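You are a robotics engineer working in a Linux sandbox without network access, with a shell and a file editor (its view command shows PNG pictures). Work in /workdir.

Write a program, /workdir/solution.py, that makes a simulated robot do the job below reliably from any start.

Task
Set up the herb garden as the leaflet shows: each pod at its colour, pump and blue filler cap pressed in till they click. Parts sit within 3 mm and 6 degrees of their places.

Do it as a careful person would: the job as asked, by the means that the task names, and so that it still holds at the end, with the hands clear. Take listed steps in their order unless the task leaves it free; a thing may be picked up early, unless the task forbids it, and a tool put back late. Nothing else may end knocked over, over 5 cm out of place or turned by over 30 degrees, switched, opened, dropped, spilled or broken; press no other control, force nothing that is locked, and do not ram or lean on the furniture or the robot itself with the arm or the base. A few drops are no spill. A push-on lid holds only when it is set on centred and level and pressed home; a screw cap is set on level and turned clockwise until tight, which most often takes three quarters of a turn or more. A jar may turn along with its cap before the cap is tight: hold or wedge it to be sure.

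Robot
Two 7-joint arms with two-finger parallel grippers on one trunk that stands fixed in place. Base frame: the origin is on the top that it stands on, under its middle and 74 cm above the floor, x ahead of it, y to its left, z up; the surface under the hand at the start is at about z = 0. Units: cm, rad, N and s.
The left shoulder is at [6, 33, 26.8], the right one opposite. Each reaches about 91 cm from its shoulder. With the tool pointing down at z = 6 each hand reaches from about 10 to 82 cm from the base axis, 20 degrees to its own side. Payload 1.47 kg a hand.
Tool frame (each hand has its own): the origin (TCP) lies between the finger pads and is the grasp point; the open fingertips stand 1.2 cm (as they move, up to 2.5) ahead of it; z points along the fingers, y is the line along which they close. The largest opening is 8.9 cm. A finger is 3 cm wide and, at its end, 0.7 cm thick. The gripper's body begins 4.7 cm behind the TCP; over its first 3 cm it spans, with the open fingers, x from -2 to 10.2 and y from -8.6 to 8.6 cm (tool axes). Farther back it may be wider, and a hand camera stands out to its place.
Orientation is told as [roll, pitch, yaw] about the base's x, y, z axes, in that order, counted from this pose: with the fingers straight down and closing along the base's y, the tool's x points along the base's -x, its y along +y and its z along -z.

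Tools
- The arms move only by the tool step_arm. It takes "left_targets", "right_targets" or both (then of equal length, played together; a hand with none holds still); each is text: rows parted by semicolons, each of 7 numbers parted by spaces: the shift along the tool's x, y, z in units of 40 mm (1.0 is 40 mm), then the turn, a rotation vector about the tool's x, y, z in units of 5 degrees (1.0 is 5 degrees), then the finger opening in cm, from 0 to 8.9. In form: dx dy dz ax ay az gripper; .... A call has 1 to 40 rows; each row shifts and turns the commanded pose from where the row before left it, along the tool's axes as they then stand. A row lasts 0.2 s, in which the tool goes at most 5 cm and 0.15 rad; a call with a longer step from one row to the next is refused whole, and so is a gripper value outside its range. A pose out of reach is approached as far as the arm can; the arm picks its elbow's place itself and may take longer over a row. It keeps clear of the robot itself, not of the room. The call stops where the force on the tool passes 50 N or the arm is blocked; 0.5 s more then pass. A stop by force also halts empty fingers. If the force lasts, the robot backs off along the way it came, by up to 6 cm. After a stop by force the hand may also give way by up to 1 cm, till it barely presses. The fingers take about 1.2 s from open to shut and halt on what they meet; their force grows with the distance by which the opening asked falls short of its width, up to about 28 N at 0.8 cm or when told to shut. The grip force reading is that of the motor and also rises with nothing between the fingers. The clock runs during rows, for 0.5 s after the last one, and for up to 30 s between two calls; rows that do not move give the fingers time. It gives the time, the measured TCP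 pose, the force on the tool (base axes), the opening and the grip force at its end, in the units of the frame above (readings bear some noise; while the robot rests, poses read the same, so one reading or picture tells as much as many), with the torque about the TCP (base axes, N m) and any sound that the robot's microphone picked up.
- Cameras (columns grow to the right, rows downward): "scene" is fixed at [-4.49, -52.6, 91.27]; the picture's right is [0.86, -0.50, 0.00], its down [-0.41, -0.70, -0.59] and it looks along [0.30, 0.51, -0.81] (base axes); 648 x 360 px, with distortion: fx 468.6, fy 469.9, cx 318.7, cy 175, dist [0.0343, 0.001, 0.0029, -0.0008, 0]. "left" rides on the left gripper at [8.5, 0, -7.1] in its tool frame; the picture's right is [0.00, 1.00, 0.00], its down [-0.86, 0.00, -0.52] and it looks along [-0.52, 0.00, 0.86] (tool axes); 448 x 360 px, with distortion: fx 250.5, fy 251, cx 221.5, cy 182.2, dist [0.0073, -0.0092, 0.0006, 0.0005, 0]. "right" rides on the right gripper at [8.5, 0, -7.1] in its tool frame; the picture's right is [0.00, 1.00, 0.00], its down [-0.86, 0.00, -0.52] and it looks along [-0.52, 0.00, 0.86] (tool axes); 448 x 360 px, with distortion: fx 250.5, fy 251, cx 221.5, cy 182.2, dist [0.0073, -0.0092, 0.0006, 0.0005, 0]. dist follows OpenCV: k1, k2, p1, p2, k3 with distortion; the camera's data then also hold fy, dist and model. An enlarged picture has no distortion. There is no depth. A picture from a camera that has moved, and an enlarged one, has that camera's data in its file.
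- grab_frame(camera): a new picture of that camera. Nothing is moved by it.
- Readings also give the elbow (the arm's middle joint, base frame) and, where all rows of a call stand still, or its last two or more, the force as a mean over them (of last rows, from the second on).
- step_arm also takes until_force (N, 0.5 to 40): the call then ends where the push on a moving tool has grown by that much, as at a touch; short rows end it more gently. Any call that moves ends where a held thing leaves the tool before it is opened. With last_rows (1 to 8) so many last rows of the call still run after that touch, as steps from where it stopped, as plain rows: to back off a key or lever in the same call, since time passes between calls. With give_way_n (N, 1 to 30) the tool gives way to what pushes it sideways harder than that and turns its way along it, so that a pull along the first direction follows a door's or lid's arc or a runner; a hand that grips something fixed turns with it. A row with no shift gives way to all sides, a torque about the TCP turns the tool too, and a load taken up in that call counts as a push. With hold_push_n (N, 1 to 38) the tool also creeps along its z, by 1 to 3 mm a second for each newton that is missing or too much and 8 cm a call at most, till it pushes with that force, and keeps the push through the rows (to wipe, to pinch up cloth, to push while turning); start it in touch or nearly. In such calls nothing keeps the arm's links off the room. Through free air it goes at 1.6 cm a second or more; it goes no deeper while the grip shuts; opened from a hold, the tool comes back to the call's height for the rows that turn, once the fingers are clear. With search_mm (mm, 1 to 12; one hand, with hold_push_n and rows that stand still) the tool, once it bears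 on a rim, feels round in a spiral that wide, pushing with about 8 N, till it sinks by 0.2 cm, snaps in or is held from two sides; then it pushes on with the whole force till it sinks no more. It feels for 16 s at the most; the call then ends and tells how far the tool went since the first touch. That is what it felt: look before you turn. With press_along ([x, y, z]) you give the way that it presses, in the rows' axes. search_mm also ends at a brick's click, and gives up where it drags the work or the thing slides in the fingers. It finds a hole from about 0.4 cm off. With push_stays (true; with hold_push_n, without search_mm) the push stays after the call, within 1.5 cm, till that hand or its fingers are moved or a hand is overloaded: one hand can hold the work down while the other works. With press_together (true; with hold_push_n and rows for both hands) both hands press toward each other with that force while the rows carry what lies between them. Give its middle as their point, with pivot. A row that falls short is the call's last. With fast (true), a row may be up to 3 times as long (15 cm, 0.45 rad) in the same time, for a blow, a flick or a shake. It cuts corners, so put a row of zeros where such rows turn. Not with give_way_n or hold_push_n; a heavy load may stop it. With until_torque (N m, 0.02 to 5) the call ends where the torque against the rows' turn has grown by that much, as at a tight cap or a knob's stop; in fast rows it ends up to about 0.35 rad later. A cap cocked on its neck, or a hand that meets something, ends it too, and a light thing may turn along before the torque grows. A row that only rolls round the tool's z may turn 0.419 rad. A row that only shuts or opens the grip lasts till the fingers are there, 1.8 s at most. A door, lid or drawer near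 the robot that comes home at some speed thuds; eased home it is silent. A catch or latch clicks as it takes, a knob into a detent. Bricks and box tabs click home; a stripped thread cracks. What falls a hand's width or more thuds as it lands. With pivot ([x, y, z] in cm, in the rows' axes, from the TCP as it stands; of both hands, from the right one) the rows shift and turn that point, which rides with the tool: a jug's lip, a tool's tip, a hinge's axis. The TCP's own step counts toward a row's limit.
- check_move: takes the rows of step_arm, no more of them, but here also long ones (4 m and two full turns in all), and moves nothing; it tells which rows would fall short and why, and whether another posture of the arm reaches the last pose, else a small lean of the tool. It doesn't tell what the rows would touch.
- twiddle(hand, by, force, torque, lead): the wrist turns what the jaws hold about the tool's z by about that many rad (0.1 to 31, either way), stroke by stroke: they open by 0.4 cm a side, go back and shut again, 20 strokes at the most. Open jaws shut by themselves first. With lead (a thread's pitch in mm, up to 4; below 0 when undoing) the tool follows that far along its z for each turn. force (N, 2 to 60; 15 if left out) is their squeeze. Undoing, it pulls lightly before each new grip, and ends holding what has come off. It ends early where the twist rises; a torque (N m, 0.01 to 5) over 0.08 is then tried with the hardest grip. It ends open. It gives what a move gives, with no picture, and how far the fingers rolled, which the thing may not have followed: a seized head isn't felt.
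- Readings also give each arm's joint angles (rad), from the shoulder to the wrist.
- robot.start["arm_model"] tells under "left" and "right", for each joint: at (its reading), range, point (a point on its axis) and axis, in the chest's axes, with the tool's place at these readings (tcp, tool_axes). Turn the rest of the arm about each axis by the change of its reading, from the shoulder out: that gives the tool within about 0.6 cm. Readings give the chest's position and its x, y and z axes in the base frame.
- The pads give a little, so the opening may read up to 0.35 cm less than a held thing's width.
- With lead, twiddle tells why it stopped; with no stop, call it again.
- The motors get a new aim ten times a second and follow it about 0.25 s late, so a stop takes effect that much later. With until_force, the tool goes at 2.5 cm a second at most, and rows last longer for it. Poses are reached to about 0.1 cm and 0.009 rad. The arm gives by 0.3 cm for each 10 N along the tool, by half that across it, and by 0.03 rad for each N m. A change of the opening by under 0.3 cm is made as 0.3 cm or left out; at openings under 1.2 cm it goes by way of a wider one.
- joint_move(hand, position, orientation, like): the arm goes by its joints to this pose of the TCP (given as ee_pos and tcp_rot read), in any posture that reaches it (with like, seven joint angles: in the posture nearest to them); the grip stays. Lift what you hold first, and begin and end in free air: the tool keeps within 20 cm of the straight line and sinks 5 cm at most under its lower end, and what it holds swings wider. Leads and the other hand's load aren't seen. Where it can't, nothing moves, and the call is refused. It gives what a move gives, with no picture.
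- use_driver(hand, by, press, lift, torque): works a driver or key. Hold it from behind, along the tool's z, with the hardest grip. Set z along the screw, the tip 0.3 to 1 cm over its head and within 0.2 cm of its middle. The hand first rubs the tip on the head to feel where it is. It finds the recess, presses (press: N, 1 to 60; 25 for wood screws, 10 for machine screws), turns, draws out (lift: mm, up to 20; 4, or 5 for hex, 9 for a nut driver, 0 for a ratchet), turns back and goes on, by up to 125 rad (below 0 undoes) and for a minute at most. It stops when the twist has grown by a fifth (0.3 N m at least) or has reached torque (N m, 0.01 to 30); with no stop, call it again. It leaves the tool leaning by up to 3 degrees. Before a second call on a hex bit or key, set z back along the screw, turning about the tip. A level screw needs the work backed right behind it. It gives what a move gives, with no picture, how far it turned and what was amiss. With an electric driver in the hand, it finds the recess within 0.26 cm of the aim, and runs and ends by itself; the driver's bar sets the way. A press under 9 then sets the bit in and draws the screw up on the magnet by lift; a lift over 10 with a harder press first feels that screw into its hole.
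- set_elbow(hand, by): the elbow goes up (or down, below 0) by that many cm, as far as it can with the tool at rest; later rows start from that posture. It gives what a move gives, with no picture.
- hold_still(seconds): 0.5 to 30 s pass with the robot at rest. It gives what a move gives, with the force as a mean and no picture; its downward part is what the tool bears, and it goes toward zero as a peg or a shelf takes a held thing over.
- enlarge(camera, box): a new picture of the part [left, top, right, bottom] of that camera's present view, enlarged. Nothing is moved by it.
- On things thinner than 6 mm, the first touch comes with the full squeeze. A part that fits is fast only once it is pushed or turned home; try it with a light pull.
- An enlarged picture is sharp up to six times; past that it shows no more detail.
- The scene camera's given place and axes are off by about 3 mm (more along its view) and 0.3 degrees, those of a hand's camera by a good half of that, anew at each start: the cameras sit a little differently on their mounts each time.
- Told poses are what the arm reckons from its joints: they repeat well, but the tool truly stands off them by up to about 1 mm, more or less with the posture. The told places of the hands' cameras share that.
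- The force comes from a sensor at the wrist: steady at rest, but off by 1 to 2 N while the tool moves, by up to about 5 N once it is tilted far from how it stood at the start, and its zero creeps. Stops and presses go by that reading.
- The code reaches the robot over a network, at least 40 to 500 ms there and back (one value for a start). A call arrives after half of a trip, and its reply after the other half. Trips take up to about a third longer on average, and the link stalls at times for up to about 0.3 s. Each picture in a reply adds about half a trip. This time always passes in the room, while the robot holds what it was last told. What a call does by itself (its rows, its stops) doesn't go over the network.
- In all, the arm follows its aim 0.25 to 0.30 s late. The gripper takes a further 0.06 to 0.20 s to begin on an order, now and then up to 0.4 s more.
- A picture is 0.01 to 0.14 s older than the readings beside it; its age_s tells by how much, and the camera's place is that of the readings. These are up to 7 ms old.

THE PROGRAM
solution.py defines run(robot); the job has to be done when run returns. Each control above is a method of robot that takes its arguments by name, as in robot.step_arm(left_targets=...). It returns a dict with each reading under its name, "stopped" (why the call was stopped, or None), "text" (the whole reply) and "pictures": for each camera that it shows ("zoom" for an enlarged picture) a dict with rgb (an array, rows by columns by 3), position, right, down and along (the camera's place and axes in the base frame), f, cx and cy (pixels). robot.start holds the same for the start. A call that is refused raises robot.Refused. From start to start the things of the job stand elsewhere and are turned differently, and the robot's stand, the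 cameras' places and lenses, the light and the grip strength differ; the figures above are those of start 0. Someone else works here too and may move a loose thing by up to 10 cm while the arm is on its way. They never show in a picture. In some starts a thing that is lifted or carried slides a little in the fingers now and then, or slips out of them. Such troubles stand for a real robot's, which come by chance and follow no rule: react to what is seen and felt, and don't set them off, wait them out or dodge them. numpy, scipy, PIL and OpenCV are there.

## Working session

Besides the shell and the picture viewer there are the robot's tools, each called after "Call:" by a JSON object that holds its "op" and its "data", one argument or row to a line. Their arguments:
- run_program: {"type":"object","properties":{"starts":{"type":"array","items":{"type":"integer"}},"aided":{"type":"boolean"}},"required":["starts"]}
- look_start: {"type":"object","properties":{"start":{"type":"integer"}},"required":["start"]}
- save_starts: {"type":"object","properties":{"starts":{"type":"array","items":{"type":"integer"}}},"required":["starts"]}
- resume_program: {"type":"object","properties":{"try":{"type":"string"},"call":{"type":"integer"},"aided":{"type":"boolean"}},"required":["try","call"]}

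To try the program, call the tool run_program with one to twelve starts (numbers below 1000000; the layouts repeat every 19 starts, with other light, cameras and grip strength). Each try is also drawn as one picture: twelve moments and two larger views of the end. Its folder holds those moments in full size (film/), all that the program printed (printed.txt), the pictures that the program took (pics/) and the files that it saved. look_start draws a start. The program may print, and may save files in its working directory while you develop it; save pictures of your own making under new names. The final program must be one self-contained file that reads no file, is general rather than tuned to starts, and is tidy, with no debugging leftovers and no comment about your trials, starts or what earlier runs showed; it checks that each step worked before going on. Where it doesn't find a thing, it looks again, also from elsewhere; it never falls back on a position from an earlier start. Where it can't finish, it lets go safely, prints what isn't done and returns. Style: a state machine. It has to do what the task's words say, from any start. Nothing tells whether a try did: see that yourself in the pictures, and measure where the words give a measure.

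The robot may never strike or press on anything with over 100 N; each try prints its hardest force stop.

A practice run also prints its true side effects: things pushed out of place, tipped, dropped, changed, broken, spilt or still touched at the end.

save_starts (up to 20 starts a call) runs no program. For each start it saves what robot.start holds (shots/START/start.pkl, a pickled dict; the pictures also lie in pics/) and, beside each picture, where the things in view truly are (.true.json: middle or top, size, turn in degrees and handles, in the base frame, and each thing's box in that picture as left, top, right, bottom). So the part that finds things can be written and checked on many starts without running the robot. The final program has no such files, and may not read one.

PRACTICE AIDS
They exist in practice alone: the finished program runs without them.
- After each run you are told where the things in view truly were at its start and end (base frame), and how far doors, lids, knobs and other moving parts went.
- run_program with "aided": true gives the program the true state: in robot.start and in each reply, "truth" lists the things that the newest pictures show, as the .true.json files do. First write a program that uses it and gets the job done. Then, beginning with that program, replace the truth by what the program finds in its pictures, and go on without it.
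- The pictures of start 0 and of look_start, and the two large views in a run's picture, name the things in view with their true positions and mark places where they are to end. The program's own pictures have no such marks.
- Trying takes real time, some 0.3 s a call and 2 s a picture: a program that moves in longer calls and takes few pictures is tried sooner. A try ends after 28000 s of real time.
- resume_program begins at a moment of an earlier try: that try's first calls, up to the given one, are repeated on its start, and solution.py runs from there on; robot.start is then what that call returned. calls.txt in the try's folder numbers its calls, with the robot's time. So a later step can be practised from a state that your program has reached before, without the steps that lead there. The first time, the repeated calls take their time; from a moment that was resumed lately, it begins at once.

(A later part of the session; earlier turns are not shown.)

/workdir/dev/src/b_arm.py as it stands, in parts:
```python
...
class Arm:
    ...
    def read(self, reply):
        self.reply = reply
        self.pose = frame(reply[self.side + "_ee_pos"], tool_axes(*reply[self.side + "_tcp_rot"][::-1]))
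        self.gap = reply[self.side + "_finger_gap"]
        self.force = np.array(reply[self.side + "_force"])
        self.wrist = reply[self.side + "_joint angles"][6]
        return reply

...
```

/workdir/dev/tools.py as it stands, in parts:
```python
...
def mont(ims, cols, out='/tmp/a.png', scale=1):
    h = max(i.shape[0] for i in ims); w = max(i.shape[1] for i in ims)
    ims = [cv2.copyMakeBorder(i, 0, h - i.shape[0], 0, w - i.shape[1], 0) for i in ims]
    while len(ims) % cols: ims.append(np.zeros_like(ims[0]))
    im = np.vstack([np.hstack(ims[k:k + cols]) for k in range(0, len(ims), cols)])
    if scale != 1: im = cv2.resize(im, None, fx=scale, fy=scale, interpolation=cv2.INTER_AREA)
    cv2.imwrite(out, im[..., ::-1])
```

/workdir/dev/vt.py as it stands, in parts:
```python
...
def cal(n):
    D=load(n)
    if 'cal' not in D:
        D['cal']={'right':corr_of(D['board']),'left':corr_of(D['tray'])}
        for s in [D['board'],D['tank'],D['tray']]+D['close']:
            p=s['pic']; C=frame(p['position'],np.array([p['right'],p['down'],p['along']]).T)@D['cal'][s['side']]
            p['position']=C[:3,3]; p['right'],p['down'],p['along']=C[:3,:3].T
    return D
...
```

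```bash
cd /workdir/dev; cat src/c_shapes.py
```

```text
# ---------------------------------------------------------------- shapes of the things

MOST_PLANES = 14


def spaced(a, b, step):
    count = max(int(np.linalg.norm(np.subtract(b, a)) / step), 2)
    return np.linspace(a, b, 2 * count + 1)[1::2]


def circle(radius, z, count, centre=(0, 0)):
    angles = np.arange(count) * 2 * np.pi / count
    return np.stack([centre[0] + radius * np.cos(angles), centre[1] + radius * np.sin(angles), np.full(count, z)], 1)


class Shape:
    """A thing as convex solids, with the edges and the colours that a camera sees on it."""

    def __init__(self, step=0.3, clear=False):
        self.step, self.clear = step, clear
        self.planes = np.zeros((0, MOST_PLANES, 4))
        self.skin = np.zeros((0, 3))
        self.hulls = []
        self.points, self.tangents = np.zeros((0, 3)), np.zeros((0, 3))
        self.patches = {}

    def solid(self, planes, skin, hull):
        padding = np.tile(planes[-1], (MOST_PLANES - len(planes), 1))
        self.planes = np.concatenate([self.planes, [np.vstack([planes, padding])]])
        self.skin = np.vstack([self.skin, skin])
        if hull is not None:
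            self.hulls.append(hull)
        return self

    def box(self, xs, ys, zs, bevel=0.0, outline=True):
        low, high = np.array([xs, ys, zs], float).T
        planes = np.vstack([np.c_[np.eye(3), -high], np.c_[-np.eye(3), low]])
        counts = np.ceil((high - low) / max(2 * self.step, 0.7)).astype(int) + 1
        grid = np.array(list(itertools.product(*map(np.linspace, low, high, counts))))
        skin = grid[(np.isclose(grid, low) | np.isclose(grid, high)).any(1)]
        signs = np.array(list(itertools.product((-1, 1), repeat=3)))
        ball = unit(np.array([p for p in itertools.product((0, 1), repeat=3) if any(p)], float))
        hull = (low + high) / 2 + signs[:, None] * ((high - low) / 2 - bevel + bevel * ball)
        return self.solid(planes, skin, hull.reshape(-1, 3) if outline else None)

    def turned(self, profile, centre=(0, 0), outline=True):
        """A convex solid of revolution through the (radius, z) pairs of the profile."""
        radii, heights = np.array(profile, float).T
        slope = (radii[-1] - radii[0]) / (heights[-1] - heights[0]) if len(profile) == 2 else 0.0
        foot = radii[0] if len(profile) == 2 else radii.max()
        sides = circle(1, -slope, MOST_PLANES - 2)
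        offsets = slope * heights[0] - 0.97 * foot - sides[:, :2] @ centre
        planes = np.vstack([np.c_[sides, offsets], [0, 0, 1, -heights[-1]], [0, 0, -1, heights[0]]])
        skin = [circle(np.interp(z, heights, radii), z, 16, centre) for z in np.linspace(heights[0], heights[-1], 4)]
        hull = np.vstack([circle(r, z, 36, centre) for r, z in profile])
        return self.solid(planes, np.vstack(skin), hull if outline else None)

    def edge(self, points, tangents):
        self.points = np.vstack([self.points, points])
        self.tangents = np.vstack([self.tangents, unit(np.broadcast_to(tangents, np.shape(points)))])
        return self

    def line(self, a, b, step=None):
        return self.edge(spaced(a, b, step or self.step), np.subtract(b, a))

    def rectangle(self, xs, ys, z, step=None):
        corners = [(xs[0], ys[0], z), (xs[1], ys[0], z), (xs[1], ys[1], z), (xs[0], ys[1], z)]
        for a, b in zip(corners, corners[1:] + corners[:1]):
            self.line(a, b, step)
        return self

    def ring(self, radius, z, centre=(0, 0), step=None):
        count = max(int(2 * np.pi * radius / (step or self.step)), 8)
        return self.edge(circle(radius, z, count, centre), np.cross(UP, circle(1, 0, count)))

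    def patch(self, colour, points):
        self.patches[colour] = np.vstack([self.patches.get(colour, np.zeros((0, 3))), points])
        return self

    def add(self, other, pose=np.eye(4)):
        self.planes = np.concatenate([self.planes, other.planes @ inverse(pose)])
        self.skin = np.vstack([self.skin, carry(pose, other.skin)])
        self.hulls += [carry(pose, hull) for hull in other.hulls]
        self.edge(carry(pose, other.points), other.tangents @ pose[:3, :3].T)
        for colour, points in other.patches.items():
            self.patch(colour, carry(pose, points))
        return self

    def heights(self, points):
        """How far each point is outside each face of each solid."""
        return (points @ self.planes[..., :3].reshape(-1, 3).T).reshape(len(points), -1, MOST_PLANES) + self.planes[..., 3]

    def distance(self, points):
        return self.heights(points).max(2).min(1)

    def hides(self, points, eye, margin):
        """Which points the solids, grown by the margin, hide from the eye."""
        if self.clear or not len(self.planes) or not len(points):
            return np.zeros(len(points), bool)
        start = self.heights(points) - margin
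        slope = self.heights(eye[None]) - margin - start
        crossing = -start / np.where(np.abs(slope) < 1e-9, 1e-9, slope)
        enters = np.where(slope < 0, crossing, 0).max(2)
        leaves = np.where(slope >= 0, crossing, 1).min(2)
        return (np.maximum(enters, 0) < np.minimum(leaves, 1)).any(1)


def span(half, middle=0.0):
    return middle - half, middle + half


def grid(xs, ys, zs):
    return np.array(list(itertools.product(np.atleast_1d(xs), np.atleast_1d(ys), np.atleast_1d(zs))), float)


BOARD_TOP = 0.8
TANK_TOP = 7.2
SEAT = (0.0, 1.8, 0.7)
SOCKET_Y = 6.2
TENON = 2.4
POST_LENGTH = 14.4
DECK_TOP = 0.4
HOLES = {"green": (-8.7, -1.6), "purple": (-2.9, -1.6), "yellow": (2.9, -1.6), "red": (8.7, -1.6)}
FILLER = (8.7, 2.7)
HANDLE_Y = 2.6
BASKET = 2.7
FLANGE_TOP = 3.7
PLUG = 0.6
LAMP_Y = -7.8


def tank_shape():
    """Origin under the middle of the trough; the post's socket is toward +y."""
    shape = Shape(0.8)
    for side in (-1, 1):
        shape.box(span(12), span(0.2, side * 4.8), (0, TANK_TOP), outline=False)
        shape.box(span(0.2, side * 11.8), span(5), (0, TANK_TOP), outline=False)
    shape.box(span(12), span(5), (0, 0.4), outline=False)
    shape.box(span(1.7), span(1.2, SOCKET_Y), (0, TANK_TOP), outline=False)
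    shape.hulls.append(Shape().box(span(12), span(5), (0, TANK_TOP), bevel=0.1).hulls[0])
    shape.rectangle(span(12), span(5), TANK_TOP).rectangle(span(11.62), span(4.62), TANK_TOP)
    shape.rectangle(span(1.7), span(1.2, SOCKET_Y), TANK_TOP, 0.3)
    shape.rectangle(span(1.14), span(0.64, SOCKET_Y), TANK_TOP, 0.2)
    shape.rectangle(span(2.45), span(1.85, SEAT[1]), 1.1, 0.4).rectangle(span(2.05), span(1.45, SEAT[1]), 1.1, 0.4)
    shape.patch("white", grid(np.linspace(-11, 11, 8), (-4.8, 4.8), TANK_TOP))
    return shape.patch("white", grid((-1.4, -0.5, 0.5, 1.4), (5.3, 7.1), TANK_TOP))


def pump_shape():
    shape = Shape().box(span(2), span(1.4), (0, 4.2)).turned([(0.3, 4.2), (0.3, 5.2)]).ring(0.48, 4.35, step=0.2)
    shape.patch("dark", grid((-1.5, 0, 1.5), (-1.41, 1.41), (0.5, 3.8)))
    shape.patch("dark", grid((-2.01, 2.01), (-0.8, 0.8), (0.8, 2.2, 3.6)))
    shape.patch("dark", grid((-1.5, 1.5), (-0.8, 0.8), (-0.01, 4.21)))
    return shape.patch("blue", np.vstack([circle(0.31, 4.75, 6), circle(0.25, 5.21, 4)]))


def deck_shape():
    """Origin on the underside of the plate, where it meets the tank's rim."""
    shape = Shape(0.6).box(span(12), span(5), (0, DECK_TOP))
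    shape.box(span(11.5), span(4.5), (-0.7, 0), outline=False)
    shape.box(span(2.8), span(0.6, HANDLE_Y), (DECK_TOP, 2.8), outline=False)
    shape.ring(1.0, DECK_TOP, FILLER, 0.3)
    for colour, (x, y) in HOLES.items():
        shape.ring(2.05, DECK_TOP, (x, y), 0.4).ring(1.6, DECK_TOP, (x, y), 0.4)
        shape.rectangle(span(2.3, x), (-4.92, -3.76), DECK_TOP)
        shape.patch(colour, circle(1.83, DECK_TOP, 10, (x, y)))
    return shape.patch("grey", grid((-11, -8, -5, 5, 6.5, 11), (1.5, 4.2), DECK_TOP))


def pod_shape(colour):
    shape = Shape().turned([(1.13, 0), (1.5, BASKET)]).turned([(2, BASKET), (2, FLANGE_TOP)])
    shape.turned([(1.52, FLANGE_TOP), (1.52, 4.3)]).ring(1.25, 4.3)
    return shape.patch(colour, np.vstack([circle(1.8, 3.71, 12), circle(1.38, 4.31, 8), circle(2.0, 3.2, 12)]))


def cone_shape():
    shape = Shape().turned([(0.83, 0), (1.18, 4.6)]).ring(0.28, 4.6).ring(1.18, 4.6)
    return shape.patch("peat", np.vstack([circle(0.75, 4.61, 10), circle(1.12, 3.6, 8), circle(0.98, 1.8, 8)]))


def dome_shape():
    shape = Shape(clear=True).turned([(2, 0), (2, 1.9), (1.75, 2.5), (1.15, 2.9), (0.3, 3.0)])
    shape.ring(1.78, 0, step=0.5).ring(1.78, 1.9, step=0.5).ring(1.05, 2.7, step=0.5)
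    return shape.patch("glass", np.vstack([circle(1.2, 2.7, 10), circle(0.6, 2.2, 6), circle(1.2, 1.2, 10)]))


def cap_shape():
    shape = Shape(0.2).turned([(0.95, 0), (0.95, PLUG)]).turned([(1.38, PLUG), (1.38, 2.0)])
    return shape.patch("blue", np.vstack([circle(0.8, 2.01, 8), circle(1.4, 1.3, 12), circle(0.6, -0.01, 6)]))


def post_shape():
    shoulder = POST_LENGTH - TENON
    shape = Shape(0.4).box(span(1.4), span(0.9), (TENON, shoulder), bevel=0.1)
    shape.box(span(1.1), span(0.6), (0, TENON)).box(span(1.1), span(0.6), (shoulder, POST_LENGTH))
    shape.rectangle(span(1.4), span(0.9), shoulder)
    shape.patch("grey", grid((-0.6, 0.6), (-0.61, 0.61), (1.2, POST_LENGTH - 1.2)))
    return shape.patch("grey", grid((-0.6, 0, 0.6), 0, POST_LENGTH + 0.01))


def hood_shape():
    """Origin under the middle of its socket; the lamp lies toward -y."""
    shape = Shape(0.5).box(span(10), span(2, LAMP_Y), (0, 1.5), bevel=0.35)
    shape.box(span(1.3), (LAMP_Y + 1.9, -1.1), (0, 1.6), bevel=0.15).box(span(1.7), span(1.2), (0, 2.9), bevel=0.1)
    shape.patch("white", grid((-9.3, -2, 0, 2, 9.3), (LAMP_Y - 1, LAMP_Y + 1), 1.51))
    return shape.patch("white", np.vstack([grid(0, (-5, -3), 1.61), grid((-1, 1), 0, 2.91)]))


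def pod_board_shape():
    """The board with the holders for the pods, the cones and the cap."""
    shape = Shape(1.0).box(span(13.45), span(11.45), (0, BOARD_TOP))
    holders = [((x, y), radius, top) for x in (-10.5, -4.9, 0.7, 6.3) for y, radius, top in ((7.5, 1.95, 3.6), (0, 1.35, 2.4))]
    for centre, radius, top in holders + [((11, -3.8), 1.35, 1.5)]:
        shape.turned([(radius, BOARD_TOP), (radius, top)], centre, outline=False).ring(radius - 0.4, top, centre, 0.5)
    return shape.patch("board", grid(np.linspace(-12.6, 12.6, 7), (-10.6, -3.5, 3.5, 10.6), BOARD_TOP))


def lamp_board_shape():
    """The board with the rests for the deck and the hood, and the holder for the post."""
    shape = Shape(1.0).box(span(13.45), span(13.45), (0, BOARD_TOP))
    shape.box(span(1.7, 7.9), span(1.2, -2.45), (BOARD_TOP, 3.2))
    for x in (-6, 6):
        shape.box(span(0.4, x), (4.5, 11.5), (BOARD_TOP, 1.7), outline=False)
        shape.box(span(0.4, x * 1.17), (-12.5, -8), (BOARD_TOP, 1.8), outline=False)
    return shape.patch("board", grid((-12.6, 12.6), np.linspace(-12.6, 12.6, 7), BOARD_TOP))


def leaflet_shape():
    """Origin under the middle of its lower edge; it leans back toward +x."""
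    sheet = Shape(1.5).box(span(21), (0, 29.7), (-0.5, 0), outline=False).rectangle(span(21), (0, 29.7), 0)
    for y in (9.5, 18.3):
        sheet.line((-20, y, 0), (20, y, 0))
    sheet.patch("white", np.vstack([grid(np.linspace(-20.5, 20.5, 12), (0.4, 9), 0), grid((-20.5, 20.5), (3, 6, 12, 15), 0)]))
    rest = frame([0, 0, 0.6], turn(UP * -np.pi / 2) @ turn([np.radians(60), 0, 0]))
    return Shape(1.5).add(sheet, rest).box((8, 16), span(21), (0, 13), outline=False)


def mast_shape():
    """The foot of the robot's own camera mast, between the arms."""
    return Shape(1.0).box((-15, 7), span(5.5), (0, 24), outline=False)


def finger_outline(gap):
    """The edges of the open fingers that the hand's camera sees against the table."""
    shape = Shape(0.1)
    for line in (((1.066, -0.009, 1.075), (-0.934, -0.009, 1.075)), ((-1.335, -0.007, 0.62), (-1.335, -0.007, -2.38)),
                 ((1.538, 0.3, 1.144), (1.538, 0.6, 1.144)), ((1.534, 0.8, 0.91), (1.534, 0.8, 0.21)),
                 ((1.635, 0.81, -0.98), (1.635, 0.81, -2.28))):
        for side in (-1, 1):
            ends = np.add(line, [0, gap / 2, 0]) * [1, side, 1]
            shape.line(*ends, min(0.1, np.linalg.norm(ends[1] - ends[0]) / 8))
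    return shape


def finger_tip(gap):
    """How far the fingertips stand ahead of the TCP; the linkage draws them back as it opens."""
    return np.interp(gap, (0, 2, 4, 6, 7.5, 8.9), (2.5, 2.55, 2.45, 2.15, 1.75, 1.2))


def hand_shape(gap):
    """The gripper, its camera and the wrist in the tool's frame."""
    shape, tip = Shape(0.2), finger_tip(gap)
    for side in (-1, 1):
        for half_width, inner, outer, low, high in ((1.5, 0, 0.7, 3.7, 0), (1.5, 0.7, 1.4, 5, 1.1),
                                                    (1.3, 0, 2.2, 6, 4), (0.8, 0, 4.6, 8.5, 5.5)):
            ys = sorted((side * (gap / 2 + inner), side * (gap / 2 + outer)))
            shape.box(span(half_width), ys, (tip - low, tip - high), outline=False)
    shape.step = 0.6
    shape.box(span(2.4), span(5.3), (-9, -4.6), outline=False).box(span(3.8), span(5.3), (-15.5, -9), outline=False)
    shape.box((7.6, 10.6), span(1.4), (-10, -6.4), outline=False).box((3, 8), span(0.6), (-13, -9), outline=False)
    return shape.turned([(5.5, -30), (5.5, -15.5)], outline=False)
```

```bash
cd /workdir/dev; cat src/d_vision.py; cat vt.py; cat tools.py
```

```text
# ---------------------------------------------------------------- seeing

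# Ranges of warmth (log red/blue), greenness (log green over the other two) and brightness.
COLOURS = {
    "green": ((-0.3, 0.42), (0.12, 2), (15, 255)),
    "purple": ((-0.6, 0.28), (-2, -0.11), (12, 255)),
    "yellow": ((0.36, 3), (0.11, 2), (25, 255)),
    "red": ((0.33, 3), (-2, -0.13), (15, 255)),
    "blue": ((-3, -0.25), (-0.2, 0.6), (8, 255)),
    "white": ((-0.2, 0.27), (-0.08, 0.08), (105, 300)),
    "glass": ((-0.2, 0.24), (-0.01, 0.13), (45, 300)),
    "grey": ((-0.22, 0.2), (-0.08, 0.08), (-50, 190)),
    "dark": ((-0.25, 0.25), (-0.08, 0.08), (-50, 125)),
    "peat": ((0.15, 0.8), (-0.12, 0.03), (-50, 92)),
    "board": ((0.2, 0.58), (0.0, 0.12), (70, 300)),
}
COLOUR_SOFTNESS = (0.04, 0.015, 7.0)
ANGLE_BINS = 12


def sample(image, pixels):
    pixels = pixels.astype(np.float32).reshape(-1, pixels.shape[-2], 2)
    return cv2.remap(image, pixels, None, cv2.INTER_LINEAR)


class View:
    """A picture without distortion, the place it was taken from, and what stood in its way."""

    def __init__(self, rgb, camera, focal, centre, blockers):
        self.rgb, self.camera, self.focal, self.centre, self.blockers = rgb, camera, focal, np.array(centre), blockers
        self.eye = camera[:3, 3]
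        self.size = np.array(rgb.shape[1::-1])
        self.likeness = {}
        lab = cv2.GaussianBlur(cv2.cvtColor(rgb.astype(np.float32) / 255, cv2.COLOR_RGB2Lab), (0, 0), 0.9)
        gain = 50 / (cv2.GaussianBlur(lab[..., :1], (0, 0), 4)[..., None] + 15) * [1, 1.6, 1.6]
        dx, dy = (cv2.Sobel(lab, cv2.CV_32F, *order) / 8 * gain for order in ((1, 0), (0, 1)))
        self.structure = np.stack([(dx * dx).sum(2), (dx * dy).sum(2), (dy * dy).sum(2)], 2).astype(np.float32)
        self.grain = 0.5 + 1.5 * np.sqrt(np.percentile(self.structure[..., 0] + self.structure[..., 2], 35))

    def reduced(self, factor):
        size = np.round(self.size / max(factor, 1)).astype(int)
        scale = size / self.size
        return View(cv2.resize(self.rgb, tuple(size), interpolation=cv2.INTER_AREA), self.camera,
                    self.focal * scale.mean(), (self.centre + 0.5) * scale - 0.5, self.blockers)

    def project(self, points):
        local = (points - self.eye) @ self.camera[:3, :3]
        depth = np.maximum(local[..., 2:], 1e-3)
        return self.centre + self.focal * local[..., :2] / depth, depth[..., 0]

    def point_at(self, pixel, z):
        ray = self.camera[:3, :3] @ [*(np.subtract(pixel, self.centre) / self.focal), 1]
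        return self.eye + ray * (z - self.eye[2]) / min(ray[2], -1e-3)

    def shows(self, points):
        pixels, _ = self.project(points)
        shown = ((pixels > 2) & (pixels < self.size - 3)).all(1)
        shown[shown] = ~self.blockers.hides(points[shown], self.eye, 0.08)
        return shown

    def colour(self, name):
        """How well each pixel matches a colour, from 0 to 1."""
        if name not in self.likeness:
            smooth = cv2.GaussianBlur(self.rgb.astype(np.float32), (0, 0), 0.8)
            red, green, blue = np.moveaxis(np.log(smooth + 8), 2, 0)
            like = 1.0
            for value, (low, high), soft in zip((red - blue, green - (red + blue) / 2, smooth.mean(2)),
                                                COLOURS[name], COLOUR_SOFTNESS):
                like = like * (0.5 + 0.5 * np.tanh(np.minimum(value - low, high - value) / soft / 2))
            self.likeness[name] = like.astype(np.float32)
        return self.likeness[name]

    def edge_strength(self, structure, nx, ny):
        """How strongly the picture changes along a normal and not across it."""
        xx, xy, yy = np.moveaxis(structure, -1, 0)
        along = np.maximum(xx * nx * nx + 2 * xy * nx * ny + yy * ny * ny, 0)
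        return np.maximum(np.sqrt(along) - np.sqrt(np.maximum(xx + yy - along, 0)), 0)

    def clearness(self, strength):
        return strength ** 2 / (strength ** 2 + self.grain ** 2)


def edges_seen(shape, pose, view):
    """Points on the shape's lines and outlines that it turns to the camera, with their normals in the picture."""
    points, tangents = [shape.points], [shape.tangents]
    for hull in shape.hulls:
        pixels, _ = view.project(carry(pose, hull))
        loop = hull[cv2.convexHull(pixels.astype(np.float32), returnPoints=False)[:, 0]]
        sides = np.roll(loop, -1, 0) - loop
        lengths = np.linalg.norm(sides, axis=1)
        ends = np.cumsum(lengths)
        marks = np.arange(shape.step / 2, ends[-1], shape.step)
        k = np.searchsorted(ends, marks)
        points.append(loop[k] + sides[k] * (1 - (ends[k] - marks) / lengths[k])[:, None])
        tangents.append(unit(sides[k]))
    points, tangents = np.vstack(points), np.vstack(tangents)
    facing = ~shape.hides(points, carry(inverse(pose), view.eye), -0.07)
    points, tangents = carry(pose, points[facing]), tangents[facing] @ pose[:3, :3].T
    pixels, depth = view.project(points)
    along = (view.project(points + 0.01 * tangents)[0] - pixels) * depth[:, None] / view.focal / 0.01
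    keep = np.linalg.norm(along, axis=1) > 0.25
    return points[keep], unit(along[keep][:, ::-1] * [1, -1])


def patches_seen(shape, pose, view):
    eye = carry(inverse(pose), view.eye)
    return {colour: carry(pose, points[~shape.hides(points, eye, -0.07)]) for colour, points in shape.patches.items()}


def match(shape, poses, view, reach, count):
    """Slide the shape, from each pose, up to reach cm over the picture; return the best placings."""
    pixel_size = np.linalg.norm(poses[0][:3, 3] - view.eye) / view.focal
    small = view.reduced(max(0.45 * shape.step, 0.14) / pixel_size)
    margin = int(reach / pixel_size * small.focal / view.focal) + 1
    angles = np.arange(ANGLE_BINS) * np.pi / ANGLE_BINS
    layers = [small.clearness(small.edge_strength(small.structure, np.cos(a), np.sin(a)) / 2) for a in angles]
    layers = np.array(layers + [small.colour(colour) for colour in shape.patches], np.float32)
    layers = np.pad(layers, ((0, 0), (2 * margin + 1,) * 2, (2 * margin + 1,) * 2))
    windows = np.lib.stride_tricks.sliding_window_view(layers, (2 * margin + 1,) * 2, axis=(1, 2))

    def mean_over(points, layer):
        corner = np.round(small.project(points)[0]).astype(int) + margin + 1
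        inside = ((corner >= 0) & (corner < windows.shape[:0:-1][2:])).all(1)
        layer = np.broadcast_to(layer, len(points))
        return windows[layer[inside], corner[inside, 1], corner[inside, 0]].sum(0) / max(len(points), 1)

    found = []
    for pose in poses:
        points, normals = edges_seen(shape, pose, small)
        bins = np.round(np.arctan2(normals[:, 1], normals[:, 0]) / np.pi * ANGLE_BINS).astype(int) % ANGLE_BINS
        score = mean_over(points, bins)
        for k, points in enumerate(patches_seen(shape, pose, small).values()):
            score = score + 0.5 * mean_over(points, ANGLE_BINS + k) / len(shape.patches)
        row, column = np.unravel_index(score.argmax(), score.shape)
        middle = carry(pose, shape.skin.mean(0))
        moved = small.point_at(small.project(middle)[0] + [column - margin, row - margin], middle[2])
        found.append((score[row, column], shifted(pose, moved - middle)))
    return [pose for _, pose in sorted(found, key=lambda pair: -pair[0])[:count]]


def edge_offsets(shape, pose, view, spread):
    """For each visible edge point: where it is, how it bears on the picture, how far off an edge lies, how surely."""
    points, normals = edges_seen(shape, pose, view)
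    shown = view.shows(points)
    points, normals = points[shown], normals[shown]
    if not len(points):
        return points, points, np.zeros(0), np.zeros(0)
    pixels, depth = view.project(points)
    pixel_size = depth[:, None] / view.focal
    spread = np.maximum(spread, 0.8 * pixel_size)
    reach = int(np.median(2.5 * spread / pixel_size)) + 2
    steps = np.arange(-reach, reach + 1)
    structure = sample(view.structure, pixels[:, None] + steps[:, None] * normals[:, None])
    strength = view.edge_strength(structure, normals[:, :1], normals[:, 1:])
    before, here, after = strength[:, :-2], strength[:, 1:-1], strength[:, 2:]
    peaks = (here > before) & (here >= after)
    offsets = (steps[1:-1] + peaks * (after - before) / np.maximum(4 * here - 2 * before - 2 * after, 1e-6)) * pixel_size
    weights = peaks * view.clearness(here) * np.exp(-0.5 * (offsets / spread) ** 2)
    pulls = weights * np.sqrt(here) + 1e-9
    slant = ((pixels - view.centre) * normals).sum(1) / view.focal
    bearing = np.c_[normals, -slant] @ view.camera[:3, :3].T
    return points, bearing, (pulls * offsets).sum(1) / pulls.sum(1), weights.max(1)


def refine(shape, pose, views, doubt, axes=np.eye(3), spreads=(0.25, 0.15, 0.1, 0.06, 0.04, 0.03)):
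    """Pull the pose onto the edges in the views. doubt: how far it may shift (cm) and turn (rad) along the axes."""
    local_middle = shape.skin.mean(0)
    basis = np.kron(np.eye(2), axes)
    stiffness = basis @ np.diag(1 / np.square(doubt)) @ basis.T
    start = pose
    for spread in np.repeat(spreads, 2):
        middle = carry(pose, local_middle)
        gone = np.r_[middle - carry(start, local_middle), turn_vector(pose[:3, :3] @ start[:3, :3].T)]
        normal, pull = stiffness.copy(), -stiffness @ gone
        for view in views:
            points, bearing, offsets, weights = edge_offsets(shape, pose, view, spread)
            jacobian = np.c_[bearing, np.cross(points - middle, bearing)]
            weights = weights * min(1, 40 / max(len(points), 1)) / (0.03 + 0.3 * spread) ** 2
            normal += jacobian.T @ (jacobian * weights[:, None])
            pull += jacobian.T @ (offsets * weights)
        step = np.linalg.solve(normal, pull)
        pose = frame(middle + step[:3], turn(step[3:])) @ frame(-middle) @ pose
    return pose


def rate(shape, pose, views):
    """The share of the visible edges that the views bear out, and how well the colours agree."""
    edges = np.concatenate([edge_offsets(shape, pose, view, 0.06)[3] for view in views])
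    colours = {}
    for view in views:
        for colour, points in patches_seen(shape, pose, view).items():
            points = points[view.shows(points)]
            if len(points):
                colours.setdefault(colour, []).extend(sample(view.colour(colour), view.project(points)[0])[0])
    return edges.sum() / max(len(edges), 20), np.mean([np.mean(v) for v in colours.values()] or [0])
import pickle, time, glob
for _f in ('a_geom','b_arm','c_shapes','d_vision'): exec(open(f'/workdir/dev/src/{_f}.py').read())
_s=open('/workdir/dev/tools.py').read().split('\n',2)[2]; exec(_s)
def mkview(s, off=(0,0,0), block=True):
    p=s['pic']; C=frame(p['position']+s['tool'][:3,:3]@np.array(off),np.array([p['right'],p['down'],p['along']]).T)
    b=Shape()
    if block: b.add(hand_shape(s['gap']),s['tool']); b.planes=b.planes[:8]
    return View(p['rgb'],C,p['f'],(p['cx']-.5,p['cy']-.5),b)
def overlay(view, items, k=2, label='', gamma=0.8):
    im=cv2.resize((255*(view.rgb/255.)**gamma).astype(np.uint8),None,fx=k,fy=k,interpolation=cv2.INTER_CUBIC)
    for shape,pose in items:
        pts,_,off,w=edge_offsets(shape,pose,view,0.06)
        if not len(pts): continue
        for (u,v),ww in zip((view.project(pts)[0]+0.5)*k-0.5,w):
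            cv2.circle(im,(int(round(u*16)),int(round(v*16))),20,(0,255,0) if ww>0.4 else (255,0,0),-1,cv2.LINE_AA,4)
    cv2.putText(im,label,(3,16),0,0.55,(255,255,0),2)
    return im
def desc(T):
    y,l=split(T[:3,:3]); return '%s yaw %.1f tilt %.1f'%(T[:3,3].round(2),np.degrees(y),np.degrees(tilt_of(T)))
def stitch(pics, f=500., size=(896,720)):
    c=np.array([443.5,364.9]); out=np.zeros((size[1],size[0],3),np.float32)
    for p in pics:
        k=f/p['f']; M=np.array([[k,0,c[0]-.5-k*(p['cx']-.5)],[0,k,c[1]-.5-k*(p['cy']-.5)]]); t=np.zeros_like(out)
        cv2.warpAffine(p['rgb'].astype(np.float32)+1,M,size,t,cv2.INTER_CUBIC,cv2.BORDER_TRANSPARENT)
        both=(t[...,0]>0)&(out[...,0]>0)
        if both.any(): t*=out[both].sum(0)/t[both].sum(0)
        out=np.where(t>0,t,out)
    return dict(pics[0],rgb=np.clip(out,0,255).astype(np.uint8),f=f,cx=c[0],cy=c[1])
_C={}
def load(n):
    if n in _C: return _C[n]
    S=pickle.load(open(sorted(glob.glob(f'/workdir/runs/01[012]_start{n}/shots.pkl'))[-1],'rb')); out={'close':[s for s in S if 'aim' in s]}
    for tag in ('board','tank','tray'):
        g=[s for s in S if s['tag']==tag]; out[tag]=dict(g[0],pic=stitch([s['pic'] for s in g]))
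    out['truth']=list({(t['name'],tuple(t['centre'])):t for s in S for t in s['truth']}.values())
    _C[n]=out
    return out
FL=np.array([[[1.066,-.009,1.075],[-.934,-.009,1.075]],[[-1.335,-.007,.62],[-1.335,-.007,-2.38]],[[1.538,.3,1.144],[1.538,.6,1.144]],[[1.534,.8,.91],[1.534,.8,.21]],[[1.635,.81,-.98],[1.635,.81,-2.28]]])
def corr_of(s):
    v=mkview(s,block=False); sh=Shape(0.1)
    for side in(-1,1):
        for a,b in FL: sh.line((a+[0,s['gap']/2,0])*[1,side,1],(b+[0,s['gap']/2,0])*[1,side,1],0.1 if abs(a[1]-b[1])<.1 else .04)
    sh.box(span(.01,8.5),span(.01),span(.01,-7.1),outline=False); sh.planes[...,3]+=50
    F=refine(sh,s['tool'],[v],[.12,.12,.3,.003,.003,.003],v.camera[:3,:3],(0.25,0.15,0.08,0.04,0.02))
    return inverse(v.camera)@s['tool']@inverse(F)@v.camera
def cal(n):
    D=load(n)
    if 'cal' not in D:
        D['cal']={'right':corr_of(D['board']),'left':corr_of(D['tray'])}
        for s in [D['board'],D['tank'],D['tray']]+D['close']:
            p=s['pic']; C=frame(p['position'],np.array([p['right'],p['down'],p['along']]).T)@D['cal'][s['side']]
            p['position']=C[:3,3]; p['right'],p['down'],p['along']=C[:3,:3].T
    return D
def tru(D,name,i=0):
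    t=[t for t in D['truth'] if name in t['name']][i]; T=upright([*t['centre'][:2],t['foot_top_z'][0]],np.radians(t['yaw']))
    return T@frame({'tank':[0,-1.2,0],'hood':[0,4.3,0],'deck':[0,0,0.7]}.get(name,[0,0,0]))

def dims(name,shape,cases,round_=False,spread=0.08,least=25):
    """cases: (pose, views). prints mean displacement of each edge group"""
    G={}
    for pose,views in cases:
        for v in views:
            pts,b,o,w=edge_offsets(shape,pose,v,spread)
            if not len(pts): continue
            loc=carry(inverse(pose),pts); b=b@pose[:3,:3]
            for p,bb,oo,ww in zip(loc,b,o,w):
                if round_:
                    r=np.hypot(*p[:2]); key=(round(r*20)/20,round(p[2]*20)/20); J=[bb[:2]@p[:2]/r,bb[2]]
                    if not any(abs(p[2]-z)<.02 for z in round_): key=('side',round(p[2]),round(r*2)/2)
                else:
                    key=name(p)
                    if key is None: continue
                    key,J=key[0],[bb@d for d in key[1]]
                G.setdefault(key,[]).append([*J,oo,ww])
    for k in sorted(G,key=str):
        a=np.array(G[k])
        if len(a)<least: continue
        X=a[:,:-2]*a[:,-1:]**.5; y=a[:,-2]*a[:,-1]**.5; d=np.linalg.solve(X.T@X+.3*np.eye(X.shape[1]),X.T@y)
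        print('  ',k,'n',len(a),'w %.2f'%a[:,-1].mean(),'d',d.round(3),'rms %.3f'%np.sqrt(((y-X@d)**2).sum()/a[:,-1].sum()))

def run_shots(run,n):
    S=pickle.load(open(f'/workdir/runs/{run}/shots.pkl','rb')); st=pickle.load(open(f'/workdir/shots/{n}/start.pkl','rb')); K={}
    for side in('left','right'):
        p=dict(st['pictures'][side]); M=np.array([[p['f'],0,p['cx']-.5],[0,p['fy'],p['cy']-.5],[0,0,1]]); N=np.array([[500,0,443],[0,500,364],[0,0,1.]])
        m=cv2.initUndistortRectifyMap(M,np.array(p['dist']),None,N,(896,720),cv2.CV_32FC1)
        p.update(rgb=cv2.remap(p['rgb'],*m,cv2.INTER_CUBIC),f=500,cx=443.5,cy=364.5)
        for k in('position','right','down','along'): p[k]=np.array(p[k])
        K[side]=corr_of(dict(pic=p,gap=st[side+'_finger_gap'],tool=frame(st[side+'_ee_pos'],tool_axes(*st[side+'_tcp_rot'][::-1]))))
    for s in S:
        p=s['pic']; C=frame(p['position'],np.array([p['right'],p['down'],p['along']]).T)@K[s['side']]
        p['position']=C[:3,3]; p['right'],p['down'],p['along']=C[:3,:3].T
    return S,K
def tune(build,params,cases,rounds=3,step=0.08,spread=0.03):
    """cases: [pose,views,doubt,axes]; coordinate search on the share of edges borne out"""
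    P=dict(params); poses=[c[0] for c in cases]
    def score(P,keep=False):
        sh=build(**P); tot=[]
        for k,(p0,views,doubt,axes) in enumerate(cases):
            F=refine(sh,p0,views,doubt,axes,(0.15,0.08,0.04))
            e=[edge_offsets(sh,F,v,spread) for v in views]; w=np.concatenate([x[3] for x in e]); tot.append(w.mean() if len(w) else 0)
        return np.mean(tot)
    best=score(P); first=best
    for r in range(rounds):
        for k in P:
            for sg in (1,-1):
                moved=False
                while True:
                    Q=dict(P); Q[k]=round(P[k]+sg*step,3); s=score(Q)
                    if s>best+1e-4: P,best,moved=Q,s,True
                    else: break
                if moved: break
        step/=2
    print(build.__name__,len(cases),'%.3f->%.3f'%(first,best),P,flush=True); return P
import pickle, numpy as np, cv2
exec(open('/workdir/dev/src/a_geom.py').read())
def proj(pic, P):
    d = np.asarray(P) - pic['position']
    x, y, z = d @ pic['right'], d @ pic['down'], d @ pic['along']
    return np.stack([pic['cx'] + pic['f'] * x / z, pic['cy'] + pic.get('fy', pic['f']) * y / z], -1)
def rect(pic, o, a, b, ur, vr, s, step=1, gamma=0.7, label=''):
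    U, V = np.meshgrid(np.arange(ur[0] * s, ur[1] * s) / s, np.arange(vr[0] * s, vr[1] * s) / s)
    uv = proj(pic, np.asarray(o) + U[..., None] * a + V[..., None] * b).astype(np.float32)
    im = cv2.remap(pic['rgb'], uv[..., 0], uv[..., 1], cv2.INTER_CUBIC)
    im = (255 * (im / 255.) ** gamma).astype(np.uint8); g = im.copy()
    for k in np.arange(np.ceil(ur[0]), ur[1], step): cv2.line(g, (int((k - ur[0]) * s), 0), (int((k - ur[0]) * s), 9999), (0, 255, 0) if k else (255, 0, 0), 1)
    for k in np.arange(np.ceil(vr[0]), vr[1], step): cv2.line(g, (0, int((k - vr[0]) * s)), (9999, int((k - vr[0]) * s)), (0, 255, 0) if k else (255, 0, 0), 1)
    im = cv2.addWeighted(im, 0.6, g, 0.4, 0); cv2.putText(im, label, (3, 14), 0, 0.5, (255, 255, 0), 1)
    return im
def mont(ims, cols, out='/tmp/a.png', scale=1):
    h = max(i.shape[0] for i in ims); w = max(i.shape[1] for i in ims)
    ims = [cv2.copyMakeBorder(i, 0, h - i.shape[0], 0, w - i.shape[1], 0) for i in ims]
    while len(ims) % cols: ims.append(np.zeros_like(ims[0]))
    im = np.vstack([np.hstack(ims[k:k + cols]) for k in range(0, len(ims), cols)])
    if scale != 1: im = cv2.resize(im, None, fx=scale, fy=scale, interpolation=cv2.INTER_AREA)
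    cv2.imwrite(out, im[..., ::-1])
```

```bash
cd /workdir/dev; cat x_common.py; cat e2.py; cat e4.py; cat /tmp/d2.py; ls /workdir/start0/pics /workdir/runs/008_start0 /workdir/pics | head -50
```

```text
import pickle
CAM = np.array([8.5, 0, -7.1]); ALONG = np.array([-0.516, 0, 0.8566])
def view_pose(target, dist, yaw, pitch):
    R = tool_axes(yaw, pitch)
    return frame(np.array(target, float) - dist * (R @ ALONG) - R @ CAM, R)
def travel(a, goal, z=30):
    up = a.pose.copy(); up[2, 3] = max(up[2, 3], min(z, 36)); g = goal.copy(); g[2, 3] = max(g[2, 3], min(z, 36))
    r = a.follow([up] + a.swing(up, g) + [goal])
    if r['stopped'] or np.linalg.norm(a.pose[:3, 3] - goal[:3, 3]) > 0.5: print('MISS', a.side, goal[:3, 3].round(1), a.pose[:3, 3].round(1), r['stopped'])
SHOTS = []
def zoom(a, tag, P, half):
    T = a.pose; R = T[:3, :3]; d = np.array(P, float) - carry(T, CAM)
    z = d @ R @ ALONG; u = 221.5 + 250.5 * (d @ R[:, 1]) / z; v = 182.2 + 251 * (d @ R @ np.array([-0.8566, 0, -0.516])) / z
    w = min(224, 250.5 * half / z); h = w * 360 / 448
    u = np.clip(u, w, 448 - w); v = np.clip(v, h, 360 - h)
    r = a.robot.enlarge(camera=a.side, box=[int(u - w), int(v - h), int(u + w), int(v + h)])
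    SHOTS.append(dict(tag=tag, side=a.side, pic=r['pictures']['zoom'], tool=T.copy(), gap=a.gap, truth=r.get('truth')))
    pickle.dump(SHOTS, open('shots.pkl', 'wb'))
    return r
def run(robot):
    L, R = Arm(robot, 'left'), Arm(robot, 'right')
    tr = robot.start['truth']
    def T(n, i=0):
        t = [t for t in tr if n in t['name']][i]; return upright([*t['centre'][:2], t['foot_top_z'][0]], np.radians(t['yaw']))
    tank = T('tank') @ frame([0, -1.2, 0]); deck = T('deck'); hood = T('hood') @ frame([0, 4.3, 0]); post = T('post'); pump = T('pump')
    def say(a, tag, r):
        import re
        print(tag, a.pose[:3, 3].round(2), 'F', a.force.round(1), 'gap', a.gap, 'stop', r['stopped'], '|', r['text'][-160:].replace('\n', ' ') if 'sound' in r['text'].lower() or 'click' in r['text'] or 'touch' in r['text'] else '')
    def G(p, yaw): return frame(p, tool_axes(yaw))
    def pick(a, tag, part, g, gap):
        a.opening = gap; t = part @ g
        travel(a, shifted(t, [0, 0, 8]), 28); zoom(a, tag + '_hover', carry(t, [0, 0, 2]), 7)
        r = a.follow([t], stride=1.5); r = a.set_opening(0); say(a, tag + ' grip', r)
        r = a.follow([shifted(t, [0, 0, 8])], stride=1.0); zoom(a, tag + '_held', carry(a.pose, [0, 0, 3]), 7)
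    def place(a, tag, target, g, gap, hover=3, over=0.5, press=0, half=8):
        t = target @ g
        travel(a, shifted(t, [0, 0, hover]), 30); zoom(a, tag + '_over', target[:3, 3], half)
        r = a.follow([shifted(t, [0, 0, -over])], stride=0.3, until_force=5); say(a, tag + ' down %.2f' % (a.pose[2, 3] - t[2, 3]), r)
        if r['stopped'] and a.pose[2, 3] - t[2, 3] > 0.9:
            r = a.send(a.rest(5), hold_push_n=10, search_mm=4); say(a, tag + ' search %s' % (a.pose[:3, 3] - t[:3, 3]).round(2), r); print(r['text'])
        if press:
            for f in (10, 20, 30, 38):
                r = a.send(a.rest(5), hold_push_n=f); say(a, tag + ' press %d %.2f' % (f, a.pose[2, 3] - t[2, 3]), r)
                if 'click' in r['text']: print(r['text']); break
        a.set_opening(gap); a.follow([shifted(a.pose, [0, 0, 8])]); r = zoom(a, tag + '_after', target[:3, 3], half)
        print('  truth', [(x['name'], x['centre'], x['yaw'], x['tilt'], x['foot_top_z']) for x in r['truth'] if tag[:3] in x['name'] or 'tank' in x['name']])
    travel(R, view_pose([25, -30, 0], 40, -1.2, .54), 36)
    r = zoom(R, 'board', [25, -30, 1], 22)
    rgb = r['pictures']['zoom']['rgb'].astype(float); pic = r['pictures']['zoom']
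    v, u = np.nonzero(rgb[..., 2] - rgb[..., 0] > 50); u, v = np.median(u), np.median(v)
    d = pic['along'] + pic['right'] * (u - pic['cx']) / pic['f'] + pic['down'] * (v - pic['cy']) / pic['f']
    cap = pic['position'] + d * (2.6 - pic['position'][2]) / d[2]; print('cap', cap)
    g = G([0, 0, 2.2 + 2.45], -np.pi / 2)
    pick(L, 'pump', pump, g, 6); place(L, 'pump', tank @ frame(SEAT), g, 5.2, hover=8, press=1)
    g = G([0, 2.6, 1.7 + 2.45], np.pi)
    pick(L, 'deck', deck, g, 4); place(L, 'deck', tank @ frame([0, 0, 6.6]), g, 3, half=14)
    travel(L, view_pose([30, 35, 0], 45, 0.8, .54), 36)
    for c in HOLES:
        pod = T(c); g = G([0, 0, 3.0 + 2.45], 0)
        pick(R, 'pod', frame(pod[:3, 3]), g, 5.5)
        place(R, 'pod', frame(carry(tank, [*HOLES[c], 7.6 - 2.7]), np.eye(3)) @ upright([0, 0, 0], np.pi / 2 * (c in ('purple', 'yellow'))), g, 4.8, hover=4)
    for k, c in enumerate(HOLES):
        g = G([0, 0, 3.4 + 2.5], 0)
        pick(R, 'cone', frame(T('cone', k)[:3, 3]), g, 4)
        place(R, 'cone', frame(carry(tank, [*HOLES[c], 7.6 + 1.7 - 3.4])), g, 3.2, hover=4, over=0)
    for k, c in ((1, 'green'), (2, 'yellow')):
        g = G([0, 0, 0.9 + 2.45], np.pi if k == 1 else np.pi)
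        pick(R, 'dome', frame(T('dome', k)[:3, 3]), G([0, 0, 0.9 + 2.45], 0), 5.5)
        place(R, 'dome', frame(carry(tank, [*HOLES[c], 8.6])), G([0, 0, 0.9 + 2.45], 0), 4.8, hover=4)
    g = G([0, 0, 0.8 + 2.5], 0)
    pick(R, 'cap', frame([cap[0], cap[1], 0.9]), g, 4.5)
    place(R, 'cap', upright(carry(tank, [*FILLER, 7.0]), np.pi / 2), g, 3.6, press=1)
    travel(R, view_pose([25, -40, 0], 45, -1.2, .54), 36)
    g = G([0, 0, 10.2 + 2.5], -np.pi / 2)
    pick(L, 'post', post, g, 5); place(L, 'post', tank @ frame([0, 6.2, 5.0]), g, 4, hover=4)
    g = G([0, -3.8, 0.1 + 2.5], -np.pi / 2)
    pick(L, 'hood', hood, g, 5); place(L, 'hood', tank @ frame([0, 6.2, 17.2]), g, 4, hover=4, half=12)
def run(robot):
    L, R = Arm(robot, 'left'), Arm(robot, 'right')
    def shot(a, tag, box):
        r = robot.enlarge(camera=a.side, box=box)
        SHOTS.append(dict(tag=tag, side=a.side, pic=r['pictures']['zoom'], tool=a.pose.copy(), gap=a.gap, truth=r.get('truth')))
    def tiles(a, tag):
        for u in (0, 220):
            for v in (0, 177):
                shot(a, tag, [u, v, u + 228, v + 183])
    def blue(z, ylim):
        P = []
        for s in SHOTS[-4:]:
            pic = s['pic']; rgb = pic['rgb'].astype(float)
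            v, u = np.nonzero(rgb[..., 2] - rgb[..., 0] > 30)
            d = pic['along'] + pic['right'] * ((u - pic['cx']) / pic['f'])[:, None] + pic['down'] * ((v - pic['cy']) / pic['f'])[:, None]
            P += list(pic['position'] + d * ((z - pic['position'][2]) / d[:, 2])[:, None])
        P = np.array(P).reshape(-1, 3); P = P[(P[:, 0] < 42) & (P[:, 0] > 8) & (P[:, 1] > ylim[0]) & (P[:, 1] < ylim[1])]
        return np.median(P, 0) if len(P) else None
    def close(a, tag, P):
        b = a.bearing(np.array(P))
        for yaw in (b + 2.2, b - 2.2):
            g = view_pose(P, 27, yaw, 0.0); travel(a, g, 24); zoom(a, tag, P, 5); SHOTS[-1]['aim'] = np.array(P)
    travel(R, view_pose([28, -24, 0], 48, -0.5, .54), 36); tiles(R, 'board')
    cap = blue(2, (-52, -20))
    domes = {tuple(t['centre']): t['tilt'] for s in SHOTS for t in s['truth'] if 'dome' in t['name']}
    domes = [d for d in sorted(domes, key=lambda d: -domes[d]) if np.hypot(d[0] - 6, d[1] + 33) > 14]
    for d in domes[:2]: close(R, 'dome', d)
    if cap is not None: close(R, 'cap', cap)
    travel(R, view_pose([25, -45, 0], 45, -1.2, .54), 36)
    travel(L, view_pose([36, 4, 0], 48, 0, .54), 36); tiles(L, 'tank')
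    travel(L, view_pose([33, 34, 0], 48, 0.5, .54), 36); tiles(L, 'tray')
    pump = blue(3, (34, 58))
    if pump is not None: close(L, 'pump', pump)
    pickle.dump(SHOTS, open('shots.pkl', 'wb'))
exec(open('/workdir/dev/vt.py').read())
import sys
def G(p, yaw): return frame(p, tool_axes(yaw))
A,_=run_shots('008_start0',0); B,_=run_shots('007_start12',12)
def H(s,g): return [s['tool']@inverse(g),[mkview(s)],[.15,.03,.02,.004,.004,.004],s['tool'][:3,:3]]
def St(s,T,block=None):
    v=mkview(s)
    if block is not None: v.blockers.add(block)
    return [T,[v],[.15,.15,.02,.002,.002,.02],np.eye(3)]
def up(x,y,z,yaw=0): return upright([x,y,z],np.radians(yaw))
def pump(h=4.2,r=.3,rb=.48,hb=.15,g0=1.4,g1=3.0,pitch=.42,bw=.08):
    s=Shape().box(span(2),span(1.4),(0,h)).turned([(r,h),(r,5.2)]).ring(rb,h+hb,step=.2).rectangle(span(2),span(1.4),h)
    for y in(-1.4,1.4):
        for k in range(-3,4):
            for e in(-bw,bw): s.line((k*pitch+e,y,g0),(k*pitch+e,y,g1),.8)
    return s
def pod(r0=1.13,r1=1.5,rf=2,ft=3.7,rc=1.52,rb=1.25):
    return Shape().turned([(r0,0),(r1,2.7)]).turned([(rf,2.7),(rf,ft)]).turned([(rc,ft),(rc,4.3)]).ring(rb,4.3).ring(rf,ft).ring(rc,4.3)
def cone(r0=.83,r1=1.18,rh=.28): return Shape().turned([(r0,0),(r1,4.6)]).ring(rh,4.6).ring(r1,4.6)
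def post(bv=.1,tx=1.1,ty=.6,t=2.4,bx=1.4,by=.9):
    return Shape(.4).box(span(bx),span(by),(t,14.4-t),bevel=bv).box(span(tx),span(ty),(0,t)).box(span(tx),span(ty),(14.4-t,14.4)).rectangle(span(tx),span(ty),14.4)
def hood(bx=1.7,by=1.2,bv=.1,h=1.5,bb=.35,sh=1.6,sb=.15):
    return Shape(.4).box(span(10),span(2,-7.8),(0,h),bevel=bb).box(span(1.3),(-5.9,-1.1),(0,sh),bevel=sb).box(span(bx),span(by),(0,2.9),bevel=bv)
import inspect
def go(f,c): tune(f,{k:v.default for k,v in inspect.signature(f).parameters.items()},c)
if sys.argv[1]=='a':
    go(pump,[H(A[2],G([0,0,4.62],-np.pi/2)),H(B[11],G([0,0,5.15],-np.pi/2)),H(B[13],G([0,0,5.15],-np.pi/2)),St(A[1],up(29.5,43,.8,-93)),St(B[10],up(29.7,37.9,.8,-92)),St(B[6],up(29.7,37.9,.8,-92))])
    go(pod,[H(A[i],G([0,0,z],0)) for i,z in((10,5.36),(14,5.49),(18,5.45),(22,5.44))]+[H(B[31],G([0,0,5.45],0)),H(B[33],G([0,0,5.45],0))]+[St(A[i],up(*p,.9),Shape().turned([(1.95,.8),(1.95,3.6)],p)) for i,p in((9,(34.6,-13.9)),(13,(34.3,-19.5)),(17,(34,-25.1)),(21,(33.7,-30.7)))])
else:
    go(cone,[H(A[i],G([0,0,z],0)) for i,z in((26,5.88),(30,5.89),(34,5.99),(38,5.96))]+[St(A[i],up(*p,.8)) for i,p in((25,(24.6,-13.7)),(29,(24.3,-19.2)),(33,(29.2,-19.2)))])
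    go(post,[H(A[54],G([0,0,12.72],-np.pi/2)),H(B[16],G([0,0,13.15],-np.pi/2)),H(B[18],G([0,0,13.15],-np.pi/2)),St(A[53],up(28.6,27,.8,-93)),St(B[15],up(29.3,21.9,.8,-92))])
    go(hood,[H(A[58],G([0,-3.8,2.65],-np.pi/2)),H(A[59],G([0,-3.8,2.65],-np.pi/2)),H(B[21],G([0,-3.8,2.55],-np.pi/2)),St(A[57],up(24.4,35.3,1.5,-93)@frame([0,4.3,0]))]+[St(B[i],up(24.9,30.1,1.5,-92)@frame([0,4.3,0])) for i in(5,20)])
/workdir/pics:

/workdir/runs/008_start0:
calls.txt
film
film.png
pics
printed.txt
shots.pkl
solution.py

/workdir/start0/pics:
000_left.json
000_left.png
000_right.json
000_right.png
000_scene.json
000_scene.png
```

View /workdir/start0/pics/000_scene.png

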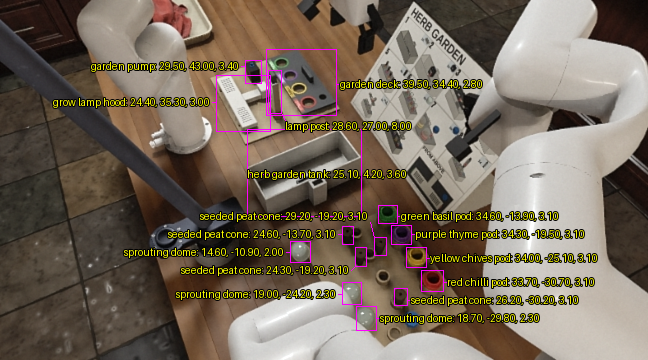

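```bash
cd /workdir/dev; cat > /tmp/o1.py <<'E'
exec(open('/workdir/dev/vt.py').read())
ims=[]
for n in (19,31):
    D=cal(n)
    ims+= [D[t]['pic']['rgb'] for t in ('board','tank','tray')]
mont(ims,3,scale=0.7)
print([(t['name'],t['centre'],t['tilt']) for t in D['truth']])
E
python /tmp/o1.py
```

```text
[('herb garden tank', [36.3, 1.4, 3.6], 0), ('garden deck', [40.0, 29.6, 2.8], 0), ('green basil pod', [36.5, -18.8, 3.1], 0), ('seeded peat cone', [29.0, -18.6, 3.1], 0), ('sprouting dome', [18.9, -13.7, 1.9], 14), ('purple thyme pod', [36.4, -24.4, 3.1], 0), ('seeded peat cone', [28.9, -24.2, 3.1], 0), ('sprouting dome', [18.9, -22.2, 2.3], 0), ('yellow chives pod', [36.2, -30.0, 3.1], 0), ('seeded peat cone', [25.8, -30.0, 3.1], 0), ('sprouting dome', [21.2, -29.6, 2.3], 0), ('red chilli pod', [36.0, -35.6, 3.1], 0), ('seeded peat cone', [28.5, -35.4, 3.1], 0), ('sprouting dome', [21.0, -35.2, 2.3], 0), ('lamp post', [29.3, 21.9, 8.0], 0), ('grow lamp hood', [24.9, 30.1, 3.0], 0)]
```

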